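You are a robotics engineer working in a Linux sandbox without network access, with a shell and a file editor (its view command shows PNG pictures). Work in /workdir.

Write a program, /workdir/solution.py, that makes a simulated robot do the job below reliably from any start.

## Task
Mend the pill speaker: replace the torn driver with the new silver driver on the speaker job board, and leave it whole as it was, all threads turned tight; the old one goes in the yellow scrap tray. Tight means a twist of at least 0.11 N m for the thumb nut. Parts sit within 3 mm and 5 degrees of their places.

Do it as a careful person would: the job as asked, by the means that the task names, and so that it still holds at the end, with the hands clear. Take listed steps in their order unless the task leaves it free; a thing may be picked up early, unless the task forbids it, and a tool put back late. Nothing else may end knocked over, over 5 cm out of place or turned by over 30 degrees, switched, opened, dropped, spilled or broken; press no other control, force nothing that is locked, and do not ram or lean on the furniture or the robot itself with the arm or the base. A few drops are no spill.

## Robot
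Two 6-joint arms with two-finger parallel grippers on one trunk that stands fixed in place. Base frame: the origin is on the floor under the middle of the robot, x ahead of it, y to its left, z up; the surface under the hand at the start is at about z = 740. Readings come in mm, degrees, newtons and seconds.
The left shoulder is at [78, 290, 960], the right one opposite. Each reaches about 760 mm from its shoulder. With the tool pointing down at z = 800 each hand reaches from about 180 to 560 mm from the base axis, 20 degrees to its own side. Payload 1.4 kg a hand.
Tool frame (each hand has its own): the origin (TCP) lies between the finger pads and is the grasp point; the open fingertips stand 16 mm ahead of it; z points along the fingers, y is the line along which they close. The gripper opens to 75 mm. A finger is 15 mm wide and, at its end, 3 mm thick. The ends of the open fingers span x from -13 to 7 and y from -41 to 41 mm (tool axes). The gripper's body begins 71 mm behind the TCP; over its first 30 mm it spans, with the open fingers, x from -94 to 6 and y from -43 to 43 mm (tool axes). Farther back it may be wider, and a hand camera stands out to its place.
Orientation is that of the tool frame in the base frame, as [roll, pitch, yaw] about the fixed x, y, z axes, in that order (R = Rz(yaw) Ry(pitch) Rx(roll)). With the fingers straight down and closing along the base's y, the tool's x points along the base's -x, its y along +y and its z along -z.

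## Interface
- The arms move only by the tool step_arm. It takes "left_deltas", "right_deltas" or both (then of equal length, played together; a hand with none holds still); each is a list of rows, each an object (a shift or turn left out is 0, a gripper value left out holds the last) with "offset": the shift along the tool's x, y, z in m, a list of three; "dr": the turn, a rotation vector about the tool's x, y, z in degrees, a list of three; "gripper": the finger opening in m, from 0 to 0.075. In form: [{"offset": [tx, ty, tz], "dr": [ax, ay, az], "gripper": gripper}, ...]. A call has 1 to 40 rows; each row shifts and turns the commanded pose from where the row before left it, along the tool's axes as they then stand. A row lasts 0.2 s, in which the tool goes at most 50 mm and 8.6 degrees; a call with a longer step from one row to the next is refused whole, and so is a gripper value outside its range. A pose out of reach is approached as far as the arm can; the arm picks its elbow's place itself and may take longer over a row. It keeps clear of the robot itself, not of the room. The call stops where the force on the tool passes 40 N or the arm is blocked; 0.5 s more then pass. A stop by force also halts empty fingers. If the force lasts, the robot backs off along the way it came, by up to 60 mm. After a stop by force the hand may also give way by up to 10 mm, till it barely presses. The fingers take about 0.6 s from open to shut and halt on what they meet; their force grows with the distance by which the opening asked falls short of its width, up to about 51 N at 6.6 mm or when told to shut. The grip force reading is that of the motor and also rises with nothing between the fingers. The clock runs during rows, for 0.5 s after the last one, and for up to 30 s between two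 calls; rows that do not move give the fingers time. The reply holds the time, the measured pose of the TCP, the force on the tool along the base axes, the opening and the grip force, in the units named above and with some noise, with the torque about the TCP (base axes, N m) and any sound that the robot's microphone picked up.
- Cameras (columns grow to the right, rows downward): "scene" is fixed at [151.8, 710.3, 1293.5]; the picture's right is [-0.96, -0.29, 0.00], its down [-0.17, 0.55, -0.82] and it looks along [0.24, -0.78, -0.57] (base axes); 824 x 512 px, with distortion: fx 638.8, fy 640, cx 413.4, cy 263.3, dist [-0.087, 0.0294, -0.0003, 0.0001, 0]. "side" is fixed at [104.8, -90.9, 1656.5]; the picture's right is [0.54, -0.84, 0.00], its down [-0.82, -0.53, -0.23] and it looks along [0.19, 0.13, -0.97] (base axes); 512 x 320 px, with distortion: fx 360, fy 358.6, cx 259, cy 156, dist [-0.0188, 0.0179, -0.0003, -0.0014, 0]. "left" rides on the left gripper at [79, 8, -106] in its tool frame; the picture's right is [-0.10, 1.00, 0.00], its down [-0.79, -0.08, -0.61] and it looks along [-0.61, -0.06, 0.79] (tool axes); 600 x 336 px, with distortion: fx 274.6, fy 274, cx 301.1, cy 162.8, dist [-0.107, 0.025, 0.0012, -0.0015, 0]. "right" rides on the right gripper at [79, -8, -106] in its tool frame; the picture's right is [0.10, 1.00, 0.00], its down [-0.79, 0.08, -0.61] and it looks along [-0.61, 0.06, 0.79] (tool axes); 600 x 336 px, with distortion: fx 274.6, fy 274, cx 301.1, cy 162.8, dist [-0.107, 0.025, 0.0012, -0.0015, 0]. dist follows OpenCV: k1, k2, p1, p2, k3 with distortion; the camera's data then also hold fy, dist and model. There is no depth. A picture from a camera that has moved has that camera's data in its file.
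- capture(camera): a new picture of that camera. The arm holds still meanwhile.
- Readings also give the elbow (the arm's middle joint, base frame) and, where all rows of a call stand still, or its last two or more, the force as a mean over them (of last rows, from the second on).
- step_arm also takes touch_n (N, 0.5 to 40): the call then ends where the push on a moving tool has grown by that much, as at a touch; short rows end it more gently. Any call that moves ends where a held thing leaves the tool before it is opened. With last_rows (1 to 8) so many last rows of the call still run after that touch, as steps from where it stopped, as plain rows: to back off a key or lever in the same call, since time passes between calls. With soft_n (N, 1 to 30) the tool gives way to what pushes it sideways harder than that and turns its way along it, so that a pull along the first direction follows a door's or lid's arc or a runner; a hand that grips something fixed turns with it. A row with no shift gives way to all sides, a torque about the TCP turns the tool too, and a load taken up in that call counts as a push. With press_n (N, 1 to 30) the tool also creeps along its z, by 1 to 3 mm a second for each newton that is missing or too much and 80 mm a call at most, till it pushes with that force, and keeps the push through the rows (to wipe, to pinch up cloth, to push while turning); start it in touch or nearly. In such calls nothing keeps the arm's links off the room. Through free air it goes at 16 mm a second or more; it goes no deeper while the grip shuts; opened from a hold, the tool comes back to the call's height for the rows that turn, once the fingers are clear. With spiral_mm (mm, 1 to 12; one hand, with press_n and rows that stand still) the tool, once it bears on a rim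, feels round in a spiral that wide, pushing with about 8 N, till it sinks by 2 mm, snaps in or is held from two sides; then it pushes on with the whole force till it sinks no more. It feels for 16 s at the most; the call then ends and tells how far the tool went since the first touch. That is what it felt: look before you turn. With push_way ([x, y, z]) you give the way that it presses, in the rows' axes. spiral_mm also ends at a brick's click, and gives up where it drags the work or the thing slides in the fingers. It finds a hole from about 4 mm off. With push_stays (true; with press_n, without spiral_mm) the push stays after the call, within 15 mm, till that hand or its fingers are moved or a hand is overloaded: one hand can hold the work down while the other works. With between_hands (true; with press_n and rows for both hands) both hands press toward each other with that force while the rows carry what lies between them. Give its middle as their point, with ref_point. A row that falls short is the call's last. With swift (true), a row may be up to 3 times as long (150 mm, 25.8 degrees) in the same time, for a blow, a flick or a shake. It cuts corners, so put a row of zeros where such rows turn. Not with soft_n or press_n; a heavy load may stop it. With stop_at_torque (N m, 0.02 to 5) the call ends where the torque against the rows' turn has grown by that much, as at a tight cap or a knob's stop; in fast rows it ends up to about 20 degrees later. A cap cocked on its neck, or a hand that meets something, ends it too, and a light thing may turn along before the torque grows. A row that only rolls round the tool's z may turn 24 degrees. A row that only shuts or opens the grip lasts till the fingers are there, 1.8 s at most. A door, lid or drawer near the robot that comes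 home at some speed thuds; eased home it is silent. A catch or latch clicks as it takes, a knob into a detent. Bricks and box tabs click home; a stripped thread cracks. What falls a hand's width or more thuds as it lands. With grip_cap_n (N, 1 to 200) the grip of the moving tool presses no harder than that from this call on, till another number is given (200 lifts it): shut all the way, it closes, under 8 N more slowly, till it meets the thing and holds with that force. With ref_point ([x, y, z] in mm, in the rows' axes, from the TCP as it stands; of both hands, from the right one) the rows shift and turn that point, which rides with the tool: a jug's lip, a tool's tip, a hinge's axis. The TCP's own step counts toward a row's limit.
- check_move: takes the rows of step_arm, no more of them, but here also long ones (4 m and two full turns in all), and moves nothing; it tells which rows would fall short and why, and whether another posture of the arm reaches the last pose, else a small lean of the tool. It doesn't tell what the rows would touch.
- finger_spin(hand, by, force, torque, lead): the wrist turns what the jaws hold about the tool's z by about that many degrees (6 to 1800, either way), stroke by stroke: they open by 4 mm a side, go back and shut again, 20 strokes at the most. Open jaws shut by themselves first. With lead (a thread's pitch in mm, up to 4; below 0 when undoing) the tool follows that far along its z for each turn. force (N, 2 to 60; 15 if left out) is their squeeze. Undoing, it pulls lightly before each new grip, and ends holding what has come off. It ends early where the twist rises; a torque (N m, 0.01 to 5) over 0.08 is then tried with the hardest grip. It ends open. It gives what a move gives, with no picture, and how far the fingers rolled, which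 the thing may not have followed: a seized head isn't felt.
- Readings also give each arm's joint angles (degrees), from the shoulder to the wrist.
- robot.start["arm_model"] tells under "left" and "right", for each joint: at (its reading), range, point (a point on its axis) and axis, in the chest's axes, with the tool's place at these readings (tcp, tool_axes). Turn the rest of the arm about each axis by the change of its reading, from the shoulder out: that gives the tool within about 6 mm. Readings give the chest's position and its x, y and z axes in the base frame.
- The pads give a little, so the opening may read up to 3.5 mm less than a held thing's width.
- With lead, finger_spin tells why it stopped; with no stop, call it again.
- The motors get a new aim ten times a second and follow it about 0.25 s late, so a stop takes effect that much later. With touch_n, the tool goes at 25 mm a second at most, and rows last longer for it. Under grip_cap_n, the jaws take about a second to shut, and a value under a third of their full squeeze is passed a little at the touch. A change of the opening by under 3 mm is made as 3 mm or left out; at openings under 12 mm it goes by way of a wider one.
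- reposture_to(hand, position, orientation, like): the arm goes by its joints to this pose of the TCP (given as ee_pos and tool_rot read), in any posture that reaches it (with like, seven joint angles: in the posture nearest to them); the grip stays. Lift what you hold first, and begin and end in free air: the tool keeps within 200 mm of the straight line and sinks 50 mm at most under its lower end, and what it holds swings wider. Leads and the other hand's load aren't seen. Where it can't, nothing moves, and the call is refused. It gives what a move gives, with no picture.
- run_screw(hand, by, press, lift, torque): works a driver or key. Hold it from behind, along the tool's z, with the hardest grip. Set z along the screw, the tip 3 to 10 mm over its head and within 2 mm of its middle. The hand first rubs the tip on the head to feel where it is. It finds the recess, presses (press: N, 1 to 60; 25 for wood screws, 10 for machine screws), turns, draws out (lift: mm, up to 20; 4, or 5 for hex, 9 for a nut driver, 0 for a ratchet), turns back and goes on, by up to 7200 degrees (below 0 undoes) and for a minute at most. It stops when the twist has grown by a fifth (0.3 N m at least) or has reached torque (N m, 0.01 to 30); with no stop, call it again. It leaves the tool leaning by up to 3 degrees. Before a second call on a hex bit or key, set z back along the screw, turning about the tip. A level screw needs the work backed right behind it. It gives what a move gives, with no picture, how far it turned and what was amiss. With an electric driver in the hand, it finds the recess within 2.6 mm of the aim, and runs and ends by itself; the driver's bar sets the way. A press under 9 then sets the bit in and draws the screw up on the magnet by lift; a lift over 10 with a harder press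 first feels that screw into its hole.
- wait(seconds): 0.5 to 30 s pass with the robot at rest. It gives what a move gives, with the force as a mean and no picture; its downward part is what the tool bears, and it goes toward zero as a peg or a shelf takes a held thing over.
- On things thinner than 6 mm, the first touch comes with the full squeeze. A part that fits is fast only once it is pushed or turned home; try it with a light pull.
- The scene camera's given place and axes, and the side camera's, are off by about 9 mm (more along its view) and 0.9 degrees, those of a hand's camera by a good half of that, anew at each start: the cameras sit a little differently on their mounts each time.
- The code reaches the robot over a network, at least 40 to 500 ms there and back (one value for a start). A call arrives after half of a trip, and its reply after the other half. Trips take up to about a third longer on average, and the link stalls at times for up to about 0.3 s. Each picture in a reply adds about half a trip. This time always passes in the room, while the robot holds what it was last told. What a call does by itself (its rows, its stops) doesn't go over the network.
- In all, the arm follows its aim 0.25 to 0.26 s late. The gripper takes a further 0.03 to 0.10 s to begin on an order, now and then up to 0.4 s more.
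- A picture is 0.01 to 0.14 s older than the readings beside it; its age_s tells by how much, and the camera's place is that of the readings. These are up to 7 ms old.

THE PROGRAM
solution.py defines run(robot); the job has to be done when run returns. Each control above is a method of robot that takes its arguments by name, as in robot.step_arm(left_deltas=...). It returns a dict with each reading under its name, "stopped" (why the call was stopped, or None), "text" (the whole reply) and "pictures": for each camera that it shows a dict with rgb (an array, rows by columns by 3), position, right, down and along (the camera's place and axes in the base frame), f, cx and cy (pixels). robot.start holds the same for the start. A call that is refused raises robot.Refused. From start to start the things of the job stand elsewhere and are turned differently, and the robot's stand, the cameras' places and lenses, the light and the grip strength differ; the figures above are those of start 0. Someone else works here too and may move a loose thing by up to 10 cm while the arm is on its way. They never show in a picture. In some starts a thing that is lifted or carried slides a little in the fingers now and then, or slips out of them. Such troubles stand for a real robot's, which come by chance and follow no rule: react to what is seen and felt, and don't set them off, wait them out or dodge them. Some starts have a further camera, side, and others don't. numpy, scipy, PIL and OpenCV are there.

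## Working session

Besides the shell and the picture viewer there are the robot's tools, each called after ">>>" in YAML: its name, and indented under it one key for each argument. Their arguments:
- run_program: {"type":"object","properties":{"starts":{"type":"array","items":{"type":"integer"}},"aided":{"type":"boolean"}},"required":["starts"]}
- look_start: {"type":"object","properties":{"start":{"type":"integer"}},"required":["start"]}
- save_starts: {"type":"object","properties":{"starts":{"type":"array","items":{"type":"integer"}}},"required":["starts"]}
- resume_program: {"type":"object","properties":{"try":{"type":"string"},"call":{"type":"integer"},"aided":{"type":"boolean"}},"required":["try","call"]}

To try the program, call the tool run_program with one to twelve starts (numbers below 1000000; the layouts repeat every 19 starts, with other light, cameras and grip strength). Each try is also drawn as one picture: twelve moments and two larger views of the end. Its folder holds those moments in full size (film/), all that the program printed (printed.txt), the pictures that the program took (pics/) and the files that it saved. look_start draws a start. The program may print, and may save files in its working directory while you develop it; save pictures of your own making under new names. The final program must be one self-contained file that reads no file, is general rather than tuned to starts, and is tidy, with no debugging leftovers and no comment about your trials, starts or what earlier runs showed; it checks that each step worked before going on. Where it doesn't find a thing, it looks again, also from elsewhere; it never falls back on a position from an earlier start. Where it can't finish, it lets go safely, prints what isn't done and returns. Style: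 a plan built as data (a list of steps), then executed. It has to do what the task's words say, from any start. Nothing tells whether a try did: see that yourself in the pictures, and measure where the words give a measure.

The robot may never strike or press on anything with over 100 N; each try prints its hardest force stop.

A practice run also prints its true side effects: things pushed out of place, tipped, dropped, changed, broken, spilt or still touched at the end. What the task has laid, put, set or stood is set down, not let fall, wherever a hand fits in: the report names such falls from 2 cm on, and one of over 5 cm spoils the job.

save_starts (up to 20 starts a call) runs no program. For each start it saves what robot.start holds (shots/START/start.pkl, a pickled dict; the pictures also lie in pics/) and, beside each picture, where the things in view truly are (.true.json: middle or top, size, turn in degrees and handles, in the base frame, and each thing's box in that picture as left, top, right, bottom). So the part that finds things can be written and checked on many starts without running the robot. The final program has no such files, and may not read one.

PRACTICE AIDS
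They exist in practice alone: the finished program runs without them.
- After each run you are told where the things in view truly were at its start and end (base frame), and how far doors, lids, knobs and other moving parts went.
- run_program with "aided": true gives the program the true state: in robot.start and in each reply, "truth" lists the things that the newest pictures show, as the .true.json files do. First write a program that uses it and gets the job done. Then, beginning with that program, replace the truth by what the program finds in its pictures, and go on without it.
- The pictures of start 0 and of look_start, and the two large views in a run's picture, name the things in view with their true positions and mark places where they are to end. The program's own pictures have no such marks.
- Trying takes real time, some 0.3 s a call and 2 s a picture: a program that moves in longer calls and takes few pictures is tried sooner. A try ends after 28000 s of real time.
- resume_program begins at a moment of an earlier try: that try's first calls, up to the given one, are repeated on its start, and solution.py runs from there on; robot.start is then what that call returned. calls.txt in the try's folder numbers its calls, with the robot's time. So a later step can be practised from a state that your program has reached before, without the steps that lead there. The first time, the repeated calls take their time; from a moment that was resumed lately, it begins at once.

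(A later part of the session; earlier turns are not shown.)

```bash
cd /workdir && cat src/30_arm.py src/40_parts.py src/50_bench.py
```

```text
# ---------------------------------------------------------------- arms

FRICTION = np.array([0.3, 0.85, 0.85, 0.6, 0.65, 0.55])     # degrees a joint trails its aim, as a rule
STIFFNESS = np.radians([80, 80, 80, 10, 10, 10])            # N m per degree
POSTURE = np.array([0, 30, 75, 72, 90, 0.0])
STILL = {"offset": [0, 0, 0]}
PLAY = np.array([0.17, 0.04, 0.02, 0.03, 0.06, 0.03])       # degrees a link trails its motor


def tool_reading(reply, side):
    return pose_of(reply[side + "_ee_pos"],
                   Rotation.from_euler("xyz", reply[side + "_tool_rot"], degrees=True).as_matrix())


def camera_reading(picture):
    axes = np.array([picture["right"], picture["down"], picture["along"]]).T
    return pose_of(picture["position"], Rotation.from_matrix(axes).as_matrix())


class Arm:
    """One arm: its readings, its calibration, and moves that allow for its soft joints."""

    def __init__(self, robot, side):
        start = robot.start
        self.robot, self.side, self.sign = robot, side, 1 if side == "left" else -1
        self.chain = Chain(start["arm_model"][side], pose_of(start["chest position"], np.array(start["chest axes"]).T))
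        self.set_errors(np.zeros((3, 6)))
        self.mount = self.given_mount = inv(tool_reading(start, side)) @ camera_reading(start["pictures"][side])
        self.load, self.droop, self.friction = np.zeros(6), np.zeros(6), FRICTION.copy()
        self.other, self.part, self.unsure = None, None, False
        self.note(start)
        self.aim = self.joints

    def note(self, reply):
        self.reply = reply
        joints = np.array(reply[self.side + "_joint angles"])[Chain.USED]
        self.joints = self.chain.inverse(tool_reading(reply, self.side), joints)[0]
        if reply.get("stopped"):
            self.aim, self.unsure = self.joints, True
        self.width = reply[self.side + "_width"]
        self.force = np.array(reply.get(self.side + "_mean force", reply[self.side + "_contact_force"]))

    def call(self, control, **arguments):
        reply = control(**arguments)
        self.note(reply)
        self.other.note(reply)
        return reply

    # -- where the links truly are

    def set_errors(self, errors):
        """Rows, each in units of its likely size: the joints' offsets, their sag, the shift of the arm's base."""
        self.errors = errors
        middle = at(400, 0, 800)
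        self.base = middle @ nudged(np.eye(4), errors[2] * [20, 20, 20, 0.5, 0.5, 0.5]) @ inv(middle)

    def strain(self, joints):
        """How hard the wrist's weight bears on each joint, compared with the usual posture."""
        pose, slope = self.chain.forward(joints)
        lever = pose[..., None, :3, :3] @ np.array([-44, 0, -110.0])
        weight = np.degrees(slope[..., 2, :]) + np.cross(np.swapaxes(slope[..., 3:, :], -1, -2), lever)[..., 2]
        return weight / 100 + [0, 4, 2.6, 0, 0, 0]

    def links(self, joints, strain=None):
        strain = self.strain(joints) if strain is None else strain
        return joints + self.errors[0] * [0.6, 0.7, 0.7, 3, 1.5, 3] + self.errors[1] * strain * 0.3

    def trail(self):
        return PLAY * np.clip((self.aim - self.joints) / 0.3, -1, 1)

    @property
    def pose(self):
        return self.base @ self.chain.forward(self.links(self.joints) - self.trail())[0]

    def solve(self, poses, start=None):
        """Joint readings at which the tool truly stands at the poses, and the degrees left to the limits."""
        if start is None:
            start = np.broadcast_to(POSTURE, poses.shape[:-2] + (6,)).copy()
            bearing = self.bearing(poses @ [-44, 0, -190, 1])
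            start[..., 0] = bearing * self.chain.axes[0, 2]
            start[..., 5] = wrapped(bearing - heading_of(poses)) * self.chain.axes[0, 2]
        links, miss = self.chain.inverse(inv(self.base) @ poses, start)
        joints = 2 * links - self.links(links)
        joints += links - self.links(joints)
        room = np.minimum(joints - self.chain.low, self.chain.high - joints)
        room[..., 2] -= 15
        return joints, np.where(miss < 0.5, room.min(-1), -90)

    # -- moving

    def bend(self, joints, load):
        """How far the aim must lead the joints for the tool to give a force (N) and a torque (N m)."""
        slope = self.chain.forward(joints)[1]
        return np.einsum("...ij,i->...j", slope, load * np.r_[[np.degrees(1e-3)] * 3, 1, 1, 1]) / STIFFNESS

    def rows(self, aims, grip=None, swift=False):
        """Rows for step_arm that take the aim through these joint values."""
        rows, poses = [], self.chain.forward(np.vstack([self.aim, aims]))[0]
        for before, after in zip(poses, poses[1:]):
            whole = gap(before, after)
            parts = int(max(norm(whole[:3]) / 48, norm(whole[3:]) / 8.3) / (3 if swift else 1)) + 1
            for part in range(parts):
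                axes = nudged(before, whole * part / parts)[:3, :3]
                rows.append({"offset": (whole[:3] @ axes / parts / 1000).tolist(),
                             "dr": (whole[3:] @ axes / parts).tolist()})
        if grip is not None:
            rows[0]["gripper"] = grip / 1000
        self.aim = aims[-1]
        return rows

    def lead(self, poses):
        """Aims that take the tool through the poses, ahead of its friction and its load."""
        joints, room = self.solve(np.array(poses))
        if room[1:].min() < -60 or room[-1] < 0:
            raise Trouble(f"the {self.side} arm can't reach {poses[-1][:3, 3].round()}")
        way, ways, reached = np.clip((self.aim - self.joints - self.droop) / self.friction, -1, 1), [], joints[0]
        for target in joints[1:]:
            moves = abs(target - reached) > 0.04
            way, reached = np.where(moves, np.sign(target - reached), way), np.where(moves, target, reached)
            ways.append(way)
        self.way = np.where(abs(joints[-1] - joints[max(-3, -len(joints))]) > 0.4, way, 0)
        aims = joints + np.array(ways[:1] + ways) * (self.friction + PLAY) + self.droop + self.bend(joints, self.load)
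        return np.clip(aims, self.chain.low + 0.5, self.chain.high - 0.5)

    def bearing(self, point):
        way = np.asarray(point)[..., :2] - self.chain.points[0, :2]
        return np.degrees(np.arctan2(way[..., 1], way[..., 0]))

    def line(self, start, end, speed):
        """Poses after start up to end, so many mm apart, turning the way that the wrist can."""
        first, last = (self.bearing(pose[:3, 3]) + wrapped(heading_of(pose) - self.bearing(pose[:3, 3]))
                       for pose in (start, end))
        rest = gap(start, nudged(end, np.r_[0, 0, 0, 0, 0, first - last]))
        count = int(max(norm(rest[:3]) / speed, (norm(rest[3:]) + abs(last - first)) / min(7, speed / 3))) + 1
        return [nudged(nudged(start, rest * share), np.r_[0, 0, 0, 0, 0, (last - first) * share])
                for share in np.arange(1, count + 1) / count]

    def path(self, goals, speed):
        poses = [self.pose]
        for goal in goals:
            poses += self.line(poses[-1], goal, speed)
        return self.lead(poses)

    def send(self, rows, rest=1, **options):
        rows = rows + [STILL] * rest
        for first in range(0, len(rows), 40):
            reply = self.call(self.robot.step_arm, **{self.side + "_deltas": rows[first:first + 40]}, **options)
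            if reply["stopped"]:
                if "stop_at_torque" in options and "torque" in reply["stopped"]:
                    return True
                raise Trouble(f"the {self.side} arm {reply['stopped'].split(';')[0]}")
        return False

    def reset(self):
        """Tell the arm to stand where it is, so that its aim is known again."""
        pose = self.chain.forward(self.joints)[0]
        joints = self.joints
        self.call(self.robot.reposture_to, hand=self.side, position=pose[:3, 3].tolist(),
                  orientation=Rotation.from_matrix(pose[:3, :3]).as_euler("xyz", degrees=True).tolist(),
                  like=np.insert(joints, 2, 0).tolist())
        self.aim, self.unsure = joints, False

    def move(self, *goals, speed=35, grip=None, rest=1, free=True):
        """Go through the goals; in free air, learn from the end how far the joints trail."""
        self.send(self.rows(self.path(goals, speed), grip), rest)
        if free and rest:
            lag = self.aim - self.joints - self.bend(self.joints, self.load)
            surprise = np.clip(lag - self.droop - self.way * self.friction, -0.5, 0.5)
            self.droop = self.droop + 0.12 * surprise * abs(self.way)
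            self.friction = np.maximum(0.1, self.friction + 0.12 * surprise * self.way)

    def approach(self, goal, tolerance):
        """Come down onto a pose, with every joint running in, and again with a trim till it is met."""
        target, above = self.solve(np.array([goal, raised(goal, 12)]))[0]
        way = np.where(target - above < -0.2, -1, 1)
        run = way * np.maximum(abs(target - above), [0.6, 0.6, 0.6, 1, 1, 1])
        middle, ahead, trim = target + self.droop + self.bend(target, self.load), way * (self.friction + PLAY), 0
        for attempt in range(6):
            back = middle - run - ahead
            self.send(self.rows(np.array([(self.aim + back) / 2, back, back]
                                         + [middle + ahead + trim - run * share for share in (0.75, 0.5, 0.25, 0)])))
            miss = gap(goal, self.pose)
            if max(norm(miss[:2]), abs(miss[2]) / 3, 1.5 * norm(miss[3:])) < tolerance * (1 + attempt / 8):
                break
            trim = trim + (1 if attempt == 0 else 0.6) * (target - self.joints + self.trail())

    def onward(self, drop, speed=3):
        """Go on straight down, keeping each joint's lead."""
        start = self.pose
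        joints = self.solve(np.array([start] + self.line(start, raised(start, -drop), speed)))[0]
        self.send(self.rows(self.aim + joints[1:] - joints[0]))

    def pushing(self, joints, force):
        """Rows that make the tool, held at these joints, push upward with a force (downward below 0)."""
        aim = joints + self.droop + self.bend(joints, np.array([0, 0, force, 0, 0, 0.0]))
        return self.rows(self.aim + np.outer([0.25, 0.5, 0.75, 1], aim - self.aim))

    def grip(self, width, force=200):
        self.send([{"gripper": width / 1000}], rest=0, grip_cap_n=force)

    # -- looking

    def look(self):
        """A picture of the hand's camera, with the gripper masked out."""
        picture = self.robot.capture(camera=self.side)["pictures"][self.side]
        self.joints = self.chain.inverse(camera_reading(picture) @ inv(self.given_mount), self.joints)[0]
        tool = self.pose
        view = View(picture, tool @ self.mount)
        view.tool, view.joints, view.trail, view.arm = tool, self.joints, self.trail(), self.side
        outline = np.vstack([FINGER, [[5, 0, -50], [5, 30, -62], [-55, 25, -62]]]) + [0, self.width / 2, 0]
        for side in (1, -1):
            view.hide(placed(tool, outline[:7] * [1, side, 1]))
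            view.hide(placed(tool, outline[[0, 1, 6, 7, 8, 9, 10]] * [1, side, 1]))
        view.free[258:, 100:500] = 0
        return view


# ---------------------------------------------------------------- the parts
# A part's frame has its origin in the middle of its underside, and x along its length.

BOARD = 749.0
GRILLE_TOP = BOARD + 60
STUD_X, DRIVER_X, STUD_TOP = 92.8, 47.8, 54.7
DARK, PALE = np.ones(3) / 3, -np.ones(3) / 3
BRASS, BLUE, GREEN = np.array([-0.6, -0.2, 0.8]), np.array([1, 0, -1.0]), np.array([1, -1, 0.0])

NUT_EDGES = [(np.vstack([disc(10.2, 0), disc(10.2, 10)]), BRASS)]
DRIVER_EDGES = [(np.vstack([disc(19, 23), disc(18.3, 24.3), disc(16.7, 25)]), DARK), (slab(46, 46, 4.5, 23), None)] + [
    (disc(1.7, 23, x, y), DARK) for x in (-18, 18) for y in (-18, 18)]
GASKET_EDGES = [(np.vstack([slab(212, 50, 25, 0), slab(212, 50, 25, 5)]), BLUE)] + [
    (disc(19.8, 5, x), None) for x in (DRIVER_X, -DRIVER_X)]
PLATE_EDGES = [(slab(212, 50, 25, 4), None)] + [(disc(19.8, 4, x), None) for x in (DRIVER_X, -DRIVER_X)]
CIRCUIT_EDGES = [(slab(34, 38.5, 0.5, 27.3), GREEN)]


def shifted(edges, pose):
    return [(placed(pose, solid), colour) for solid, colour in edges]


def stud_edges(low):
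    return [(np.vstack([disc(2.5, low, x), disc(2.5, STUD_TOP - 1.2, x), disc(1.4, STUD_TOP, x)]), PALE)
            for x in (STUD_X, -STUD_X)]


class Part:
    """A thing of the job: its shape, how it is gripped, and where it is now."""

    def __init__(self, name, size, edges, across, tips, headings, seat=None, entry=0, force=30, weight=0.0):
        self.name, self.size, self.edges = name, size, edges
        self.across, self.tips, self.headings = across, tips, headings      # grip: width, fingertips' height, ways
        self.force, self.weight = force, weight
        self.seat, self.entry = seat, entry     # its place in the housing, and the height at which it is free of it
        self.seated = seat is not None
        self.pose = self.held = self.spot = None

    def grasp(self, heading, lean=0):
        return hand_at(0, 0, self.tips + 16, heading, lean)

    def hull(self):
        length, width, height = self.size
        radius = width / 2 if length > 2 * width or width < 30 else 4
        return np.vstack([slab(length, width, radius, 0), slab(length, width, radius, height)])


def make_parts():
    along, any_way = (0, 180), tuple(range(0, 360, 30))
    square = (0, 90, 180, 270)
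    parts = [
        Part("speaker", (230, 58, 60), None, 58, 3, along, force=60, weight=6),
        Part("grille", (230, 58, 38), None, 58, 12, along, at(z=22), 8, force=60, weight=1),
        Part("left nut", (20.4, 20.4, 10), NUT_EDGES, 20, 0, any_way, at(STUD_X, 0, 45), 10),
        Part("right nut", (20.4, 20.4, 10), NUT_EDGES, 20, 0, any_way, at(-STUD_X, 0, 45), 10),
        Part("plate", (212, 50, 13), PLATE_EDGES, 30, 5, (90, 270), at(z=40.7), 14, weight=0.5),
        Part("gasket", (212, 50, 5), GASKET_EDGES, 50, -0.5, along, at(z=35.7), 19),
        Part("good driver", (46, 46, 25), DRIVER_EDGES, 46, 16, square, at(-DRIVER_X, 0, 12.6), 16),
        Part("torn driver", (46, 46, 25), DRIVER_EDGES, 46, 16, square, at(DRIVER_X, 0, 12.6), 16, weight=0.5),
        Part("new driver", (46, 46, 25), DRIVER_EDGES, 46, 16, square, None, 16, weight=0.5)]
    return {part.name: part for part in parts}


# ---------------------------------------------------------------- the bench

def viewpoint(target, heading, lean, distance):
    """The tool pose whose camera sees the target above the fingers, from that distance."""
    pose = hand_at(heading=heading, lean=lean)
    return at(*(np.asarray(target) - pose[:3, :3] @ ([79, 0, -106] + distance * np.array([-0.37, 0, 0.93])))) @ pose


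class Bench:
    def __init__(self, robot):
        self.robot = robot
        self.left, self.right = Arm(robot, "left"), Arm(robot, "right")
        self.arms = (self.left, self.right)
        self.left.other, self.right.other = self.right, self.left
        self.speaker = None
        self.sightings, self.stands = [], []

    def together(self, rows):
        """Play rows, given by arm, on both arms at once."""
        length = max(len(part) for part in rows.values()) + 2
        reply = self.left.call(self.robot.step_arm, **{arm.side + "_deltas": part + [STILL] * (length - len(part))
                                                       for arm, part in rows.items()})
        if reply["stopped"]:
            raise Trouble(f"the arms {reply['stopped'].split(';')[0]}")

    def park(self, arm):
        home = hand_at(270, arm.sign * 330, 960)
        arm.move(raised(arm.pose, max(0, 890 - arm.pose[2, 3])), home, speed=45, rest=0)

    def learn_camera(self, arm):
        """Find where the camera sits on its hand, from the fingers' outlines against the room."""
        for attempt in range(3):
            shots = []
            for width in (35, 75):
                views = []
                for k in (0, 1) if width == 35 else (1, 0):
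                    arm.move(hand_at(360, arm.sign * (220 + 40 * k), 1080 + 20 * k,
                                     arm.sign * (5 + 10 * k + 20 * attempt), 62 + 6 * k + 8 * attempt),
                             speed=45, grip=width, rest=3)
                    views.append(arm.look())
                views[0].log = np.maximum(views[0].log, views[1].log)
                shots.append((views[0], arm.width))
            mount, agree = fit_mount(shots, arm.mount)
            if agree > 0.75:
                arm.mount = mount
                return
        raise Trouble(f"the {arm.side} camera doesn't show its fingers clearly")

    def calibrate(self):
        """Fit the joints' errors of both arms and the speaker's places to all sightings of the grille."""
        groups = [(arm, [np.array(column) for column in zip(*[s[1:] for s in self.sightings if s[0] == arm.side])])
                  for arm in self.arms]
        groups = [(arm, columns, arm.strain(columns[0])) for arm, columns in groups if columns]
        count = 18 * len(groups)

        def misses(values):
            x, y, yaw = values[count:].reshape(-1, 3).T
            result, tops = [values[:count]], at(x, y, GRILLE_TOP, yaw)
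            for (arm, columns, strain), errors in zip(groups, values[:count].reshape(-1, 3, 6)):
                joints, trail, stand, seen, weight = columns
                arm.set_errors(errors)
                tools = arm.base @ arm.chain.forward(arm.links(joints, strain) - trail)[0]
                result.append((weight @ gap(seen, inv(tools @ arm.mount) @ tops[stand])[..., None]).ravel())
                result.append((tools - arm.chain.forward(joints)[0])[:, :3, 3].mean(0) / 7)
            return np.concatenate(result)

        start = np.concatenate([arm.errors.ravel() for arm, _, _ in groups] + self.stands)
        values = least_squares(misses, start, loss="soft_l1", f_scale=3, x_scale="jac", max_nfev=20).x
        misses(values)
        self.stands = list(values[count:].reshape(-1, 3))
        x, y, yaw = self.stands[-1]
        self.speaker = at(x, y, BOARD, yaw)

    def sight(self, arm):
        """Look at the grille on the speaker, and take what is seen into the calibration."""
        view = arm.look()
        found = sight_grille(view, raised(self.speaker, GRILLE_TOP - BOARD))
        if found is None:
            return False
        seen, weight = found
        top = view.pose @ seen
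        if abs(wrapped(yaw_of(top) - yaw_of(self.speaker))) > 90:
            seen = seen @ at(yaw=180)
            top = view.pose @ seen
        known = sum(s[0] == arm.side for s in self.sightings) >= 3
        if not self.stands or norm(top[:2, 3] - self.speaker[:2, 3]) > (4 if known else 45):
            self.stands.append(np.r_[top[:2, 3], yaw_of(top)])
        self.sightings.append((arm.side, view.joints, view.trail, len(self.stands) - 1, seen, weight))
        self.calibrate()
        return True

    def learn_arm(self, arm):
        """Look at the grille from several sides."""
        seen = 0
        for swing, lean, distance, along in ((0, 10, 190, 0), (-50, 0, 170, 25), (-80, 15, 190, -25), (-30, 26, 170, 0),
                                             (25, -5, 170, -25), (80, 0, 175, 20), (55, 22, 200, 0)):
            target = placed(self.speaker, [along, 0, GRILLE_TOP - BOARD])
            heading = arm.bearing(target) + arm.sign * swing
            if abs(wrapped(heading - yaw_of(self.speaker), 180)) < 45:
                target = placed(at(*placed(self.speaker, [0, 0, GRILLE_TOP - BOARD]), heading), [-35, 0, 0])
            for more in (0, 12, 24):
                pose = viewpoint(target, heading, lean + more, distance)
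                pose = raised(pose, max(0, GRILLE_TOP + 40 - pose[2, 3]))
                if arm.solve(pose)[1] > 6:
                    if norm(pose[:2, 3] - arm.pose[:2, 3]) > 150:
                        arm.move(raised(pose, 40), speed=45, rest=0)
                    arm.move(pose, rest=2)
                    seen += self.sight(arm)
                    break
        if seen < 3:
            raise Trouble(f"the {arm.side} camera doesn't find the grille")
```

```bash
cd /workdir && cat src/60_skills.py src/dev.py tools/build.py
```

```text
# ---------------------------------------------------------------- handling

SWEEP = np.cumsum([0, 8, 16] + [22] * 8 + [16, 10, 5, 2.0])
SWEEP = SWEEP / SWEEP[-1]
HALF_STROKE = 115


class Hands(Bench):
    def __init__(self, robot):
        super().__init__(robot)
        self.parts = make_parts()

    def where(self, part):
        if part.held is not None:
            return next(arm for arm in self.arms if arm.part is part).pose @ part.held
        if part.name == "speaker":
            return self.speaker
        return self.speaker @ part.seat if part.seated else part.pose

    # -- seeing

    def speaker_edges(self):
        """What shows of the open speaker, with the parts that are in it now."""
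        inside = {name: shifted(part.edges, part.seat) for name, part in self.parts.items() if part.seated and part.edges}
        if "plate" in inside:
            return inside["plate"]
        if "gasket" in inside:
            return inside["gasket"] + stud_edges(41)
        return sum(inside.values(), CIRCUIT_EDGES + stud_edges(37))

    def match(self, view, part, guess, spread=(3, 3, 1.5, 0.4, 0.4, 1.5), span=12, swing=5):
        """The part's pose in a picture, close to a guess, or None."""
        if part.name == "grille" or part.name == "speaker" and self.parts["grille"].seated:
            top = at(z=part.size[2])
            found = sight_grille(view, guess @ top)
            if found is None:
                return None
            pose = view.pose @ found[0] @ inv(top)
            return pose @ at(yaw=180) if abs(wrapped(yaw_of(pose) - yaw_of(guess))) > 90 else pose
        edges = part.edges or self.speaker_edges()
        pose, score = seek_shape(view, guess, edges, span, 0 if "nut" in part.name else swing)
        pose, agree = fit_shape(view, pose, edges, spread)
        LOG(view, part.name, guess, pose, edges, score, agree)
        return pose if agree > 0.4 else None

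    def see(self, view, part):
        """Take the part's place from a picture; returns how far it is from where it was thought to be."""
        before = self.where(part)
        pose = self.match(view, part, before)
        if pose is None:
            raise Trouble(f"the {part.name} isn't where it was")
        if part.name == "speaker":
            self.speaker = pose
        else:
            part.pose = pose
        return norm(gap(before, pose)[:2])

    def see_held(self, arm):
        """Measure how the hand holds its part; returns the picture, with that part masked out."""
        view, part = arm.look(), arm.part
        about = np.where(abs(part.held[1, :2]) > 0.7, 4, 0.7)
        spread = (3, 3, 0.5, 0.3, 0.3, 0.01) if "nut" in part.name else (3, 3, 2, *about, 1.5)
        pose = self.match(view, part, view.tool @ part.held, spread)
        if pose is None:
            raise Trouble(f"the {part.name} has moved in the fingers")
        part.held = inv(view.tool) @ pose
        view.hide(placed(pose, part.hull()), 4)
        return view

    # -- moving

    def floor(self, points):
        """The height of whatever stands at or near the points."""
        height = np.full(points.shape[:-1], BOARD + 18)
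        for part in self.parts.values():
            pose = None if part.held is not None or part.seated else self.where(part)
            if pose is not None:
                length, width, tall = part.size
                local = abs(placed(inv(pose), points)[..., :2]) - [length / 2, width / 2]
                height = np.where(norm(local.clip(0), axis=-1) < 22, np.maximum(height, BOARD + tall), height)
        return height

    def travel(self, arm, goal, grip=None):
        """Go to a pose over all that is in the way; what is carried stays as low as it can."""
        speed, margin = (45, 30) if arm.part is None else (20, 12)
        body = np.array([[0, -42, 16], [0, 0, 16], [0, 42, 16], [105, 0, -95], [-94, 0, -71.0]])
        if arm.part is not None:
            length, width, _ = arm.part.size
            under = [[x, y, 0] for x in np.linspace(-length / 2, length / 2, 7) for y in (-width / 2, width / 2)]
            body = np.vstack([body, placed(arm.part.held, under)])
        poses = [arm.pose] + arm.line(arm.pose, goal, speed)
        points = np.array([placed(pose, body) for pose in poses])
        lifts = ndi.maximum_filter1d((self.floor(points) + margin - points[..., 2]).max(1).clip(0), 3)
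        arm.move(*[raised(pose, lift) for pose, lift in zip(poses, lifts)], goal, speed=speed * 1.2, grip=grip)
        if arm.unsure:
            arm.reset()
            arm.move(goal, speed=speed)

    def close_on(self, arm, part):
        """Shut the fingers on a part and measure how they hold it."""
        pose = self.where(part)
        arm.grip(0, part.force)
        if not -3.5 < arm.width - part.across < 2:
            raise Trouble(f"the fingers missed the {part.name}")
        part.held = inv(arm.pose) @ pose
        part.held[1, 3] = -part.held[1, 2] * (part.tips + 16)
        if "nut" in part.name and not part.seated:
            part.held[2, 3] = 16
        arm.part, part.seated = part, False
        self.see_held(arm)

    def pick(self, arm, part, grasp):
        """Look at a part, grip it and lift it free."""
        for _ in range(3):
            self.travel(arm, raised(self.where(part) @ grasp, 40), grip=min(75, part.across + 22))
            if self.see(arm.look(), self.parts["speaker"] if part.seated else part) < 6:
                break
        goal, lift = self.where(part) @ grasp, part.entry + 8 if part.seated else 12
        arm.approach(raised(goal, 18), 1.5)
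        arm.onward(arm.pose[2, 3] - goal[2, 3] + (6 if part.tips <= 0 and not part.seated else 0), 5)
        SHOW(arm, 'pick ' + part.name, goal)
        self.close_on(arm, part)
        arm.load[2] = part.weight
        arm.move(raised(arm.pose, lift + 4), speed=4, free=False)

    def let_go(self, arm):
        part = arm.part
        arm.load[:] = 0
        arm.send([{"gripper": min(75, part.across + 10) / 1000}], rest=0)
        arm.part = part.held = None
        arm.move(raised(arm.pose, 20), speed=8, free=False)
        arm.move(raised(arm.pose, 22), speed=15, grip=min(75, part.across + 25))

    def put(self, arm, spot):
        """Set the held part down at a pose."""
        part = arm.part
        self.travel(arm, raised(spot @ inv(part.held), 22))
        self.see_held(arm)
        goal = spot @ inv(part.held)
        arm.move(raised(goal, 8), speed=6)
        arm.load[2] = -1.5
        arm.move(raised(goal, -2), speed=3, free=False)
        SHOW(arm, 'put ' + part.name, goal)
        pose = levelled(self.where(part), spot[2, 3])
        if part.name == "speaker":
            self.speaker = pose
        part.pose = pose
        self.let_go(arm)
        self.see(arm.look(), part)

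    def insert(self, arm, seat, entry):
        """Lower the held part onto a pose in the housing; it is free of the housing entry mm higher."""
        part = arm.part

        def goal():
            return self.speaker @ seat @ inv(part.held)

        for attempt in range(4):
            hover = raised(goal(), max(entry + 8, STUD_TOP + 12 - seat[2, 3]))
            if abs(wrapped(heading_of(hover) - yaw_of(self.speaker), 180)) < 45:
                sides = [hover @ at(-10, side * 62, -10) for side in (1, -1)]
                aside = max(sides, key=lambda pose: arm.solve(pose)[1])
            else:
                aside = hover @ at(-30 - part.size[1] / 2, 0, -10)
            self.travel(arm, aside)
            self.see(self.see_held(arm), self.parts["speaker"])
            arm.move(raised(goal(), hover[2, 3] - goal()[2, 3] + 5), speed=15)
            arm.approach(raised(goal(), entry + 4), 0.5)
            SHOW(arm, 'hover ' + part.name, goal())
            self.see_held(arm)
            arm.onward(arm.pose[2, 3] - goal()[2, 3] + 3)
            SHOW(arm, 'down ' + part.name, goal())
            for radius in (0, 1.2, 2.2, 3.2):
                if arm.pose[2, 3] - goal()[2, 3] < entry / 2:
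                    return
                middle = nudged(goal(), [0, 0, arm.pose[2, 3] - goal()[2, 3], 0, 0, 0])
                arm.load[2] = part.weight - 3
                arm.move(*[nudged(middle, [radius * np.cos(a), radius * np.sin(a), 0, 0, 0, 0])
                           for a in np.linspace(0, 2 * np.pi, 13 if radius else 1)], speed=3, free=False)
                SHOW(arm, 'wiggle %.1f' % radius, goal())
            if arm.pose[2, 3] - goal()[2, 3] < entry / 2:
                return
            arm.load[2] = part.weight
            arm.move(raised(arm.pose, 15), speed=5, free=False)
        raise Trouble(f"the {part.name} doesn't go into its place")

    # -- nuts

    def stroke(self, arm, centre, first, last, grip, shift=np.zeros(3), **options):
        """Set the grip, then turn the hand about an upright axis from one heading to another."""
        shares = np.linspace(0, 1, int(abs(last - first) / 7) + 2) if options else SWEEP
        poses = [hand_at(*(centre + shift * share), first + (last - first) * share) for share in shares]
        rows = [{"gripper": grip / 1000}] + arm.rows(arm.lead(poses)[1:], swift=not options)
        return arm.send(rows, rest=0, **(options or {"swift": True}))

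    def see_nut(self, arm, nut, span=12):
        pose = self.match(arm.look(), nut, nut.pose, (3, 3, 0.01, 0, 0, 0), span)
        if pose is None:
            raise Trouble(f"the {nut.name} isn't on its stud")
        nut.pose = pose
        return pose[:3, 3] + [0, 0, 18]


# ---------------------------------------------------------------- development only
import pickle, io, zlib, traceback
np.set_printoptions(precision=1, suppress=True, linewidth=200)
class Proxy:
    def __init__(s, robot, calls=0):
        s.r, s.start, s.Refused, s.calls, s.log, s.truth, s.time = robot, robot.start, robot.Refused, calls, [], {}, 0
        s.keep(robot.start)
    def keep(s, rep):
        s.time = rep.get('time', s.time)
        if rep.get('truth'): s.truth = rep['truth']
    def __getattr__(s, name):
        if name.startswith('__') or name == 'r': raise AttributeError(name)
        f = getattr(s.r, name)
        def call(**kw):
            s.calls += 1
            rep = f(**kw); s.keep(rep)
            if rep.get('stopped') or rep.get('sound'): print('   !', s.calls, name, rep.get('stopped'), rep.get('sound'))
            return rep
        return call
VIEWS = []
_look = Arm.look
def look(self):
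    v = _look(self); v.call = self.robot.calls; v.truth = self.robot.truth; v.width = self.width
    VIEWS.append({k: x for k, x in v.__dict__.items() if k != 'log'}); return v
Arm.look = look
def tru(robot, name, near=None):
    c = [t for t in robot.truth if name in t['name']]
    if near is not None: c.sort(key=lambda t: norm(np.array(t['centre'][:2]) - near[:2]))
    return c[0] if c else None
def tr(robot, *only):
    print('    T:', '; '.join('%s %s %s %s' % (t['name'].split()[-1] if 'driver' != t['name'].split()[-1] else t['name'][:4], [int(x) for x in t['centre']], int(t['yaw']), t['tilt']) for t in robot.truth if any(o in t['name'] for o in only)))
def show(arm, tag='', goal=None):
    print(tag, arm.side[0], 'c%d t%.0f' % (arm.robot.calls, arm.robot.time), arm.pose[:3, 3], *([] if goal is None else ['miss', gap(goal, arm.pose)]), 'F', arm.force, 'w', arm.width, arm.reply[arm.side + '_finger_force'])
def dump(o, name):
    class Q(pickle.Pickler):
        def persistent_id(s, x):
            if isinstance(x, Proxy): return 'robot'
            if isinstance(x, type) and globals().get(x.__name__) is x and x.__name__ not in ('Rotation', 'cKDTree'): return 'class ' + x.__name__
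    with open(name, 'wb') as f: Q(f).dump(o)
def load(name, robot=None):
    class U(pickle.Unpickler):
        def persistent_load(s, i): return robot if i == 'robot' else globals()[i[6:]]
    return U(open(name, 'rb')).load()
def views(run):
    out = []
    for d in load('/workdir/runs/%s/views.pkl' % run):
        v = View.__new__(View); v.__dict__ = d; v.log = np.log(v.rgb.astype(np.float32) + 30); out.append(v)
    return out
def drawn(v, pose, solids, im=None, k=3, colour=(255, 0, 255)):
    if im is None: im = cv2.resize(v.rgb, None, fx=k, fy=k, interpolation=cv2.INTER_CUBIC)
    for s in solids:
        if isinstance(s, tuple): s = s[0]
        px = outline(v, pose, s)[1]
        for p, ok in zip(px, v.shows(px)):
            if ok: cv2.circle(im, tuple(np.round((p + .5) * k - .5).astype(int).tolist()), 1, colour, -1)
    return im
def crop(im, v, point, half=60, k=3):
    c = (v.pixels(point) * k).astype(int); h = half * k
    return np.pad(im, ((2 * h, 2 * h), (2 * h, 2 * h), (0, 0)))[max(c[1] + h, 0):max(c[1] + h, 0) + 2 * h, max(c[0] + h, 0):max(c[0] + h, 0) + 2 * h]
MOVES = []
_send = Arm.send
def send(self, rows, rest=1, **o):
    q0 = self.joints
    try: return _send(self, rows, rest, **o)
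    finally:
        r = self.reply
        MOVES.append(dict(arm=self.side, call=self.robot.calls, q0=q0, q=self.joints, aim=self.aim, way=getattr(self, 'way', None), n=len(rows), rest=rest, o=o, F=self.force, M=r[self.side + '_moment'], w=self.width, f=r[self.side + '_finger_force'], stop=r['stopped'], pose=self.pose, friction=self.friction, droop=self.droop))
Arm.send = send
def finish(): dump(VIEWS, 'views.pkl'); dump(MOVES, 'moves.pkl')
FITS = []
def LOG(view, name, guess, pose, edges, score, agree): FITS.append(dict(call=view.call, name=name, guess=guess, pose=pose, edges=edges, score=score, agree=agree, free=np.packbits(view.free)))
def SHOW(arm, tag, goal): print(tag, arm.side[0], 'c%d' % arm.robot.calls, gap(goal, arm.pose), 'F', arm.force, 'w', arm.width)
def finish(): dump(VIEWS, 'views.pkl'); dump(MOVES, 'moves.pkl'); dump(FITS, 'fits.pkl')
import sys,glob
# build.py exp-file | dev | final
parts=sorted(glob.glob('/workdir/src/[0-9]*.py'))
if sys.argv[1]!='final': parts+=['/workdir/src/dev.py',sys.argv[1]]
open('/workdir/solution.py','w').write(''.join(open(p).read() for p in parts))
import py_compile; py_compile.compile('/workdir/solution.py',doraise=True)
```

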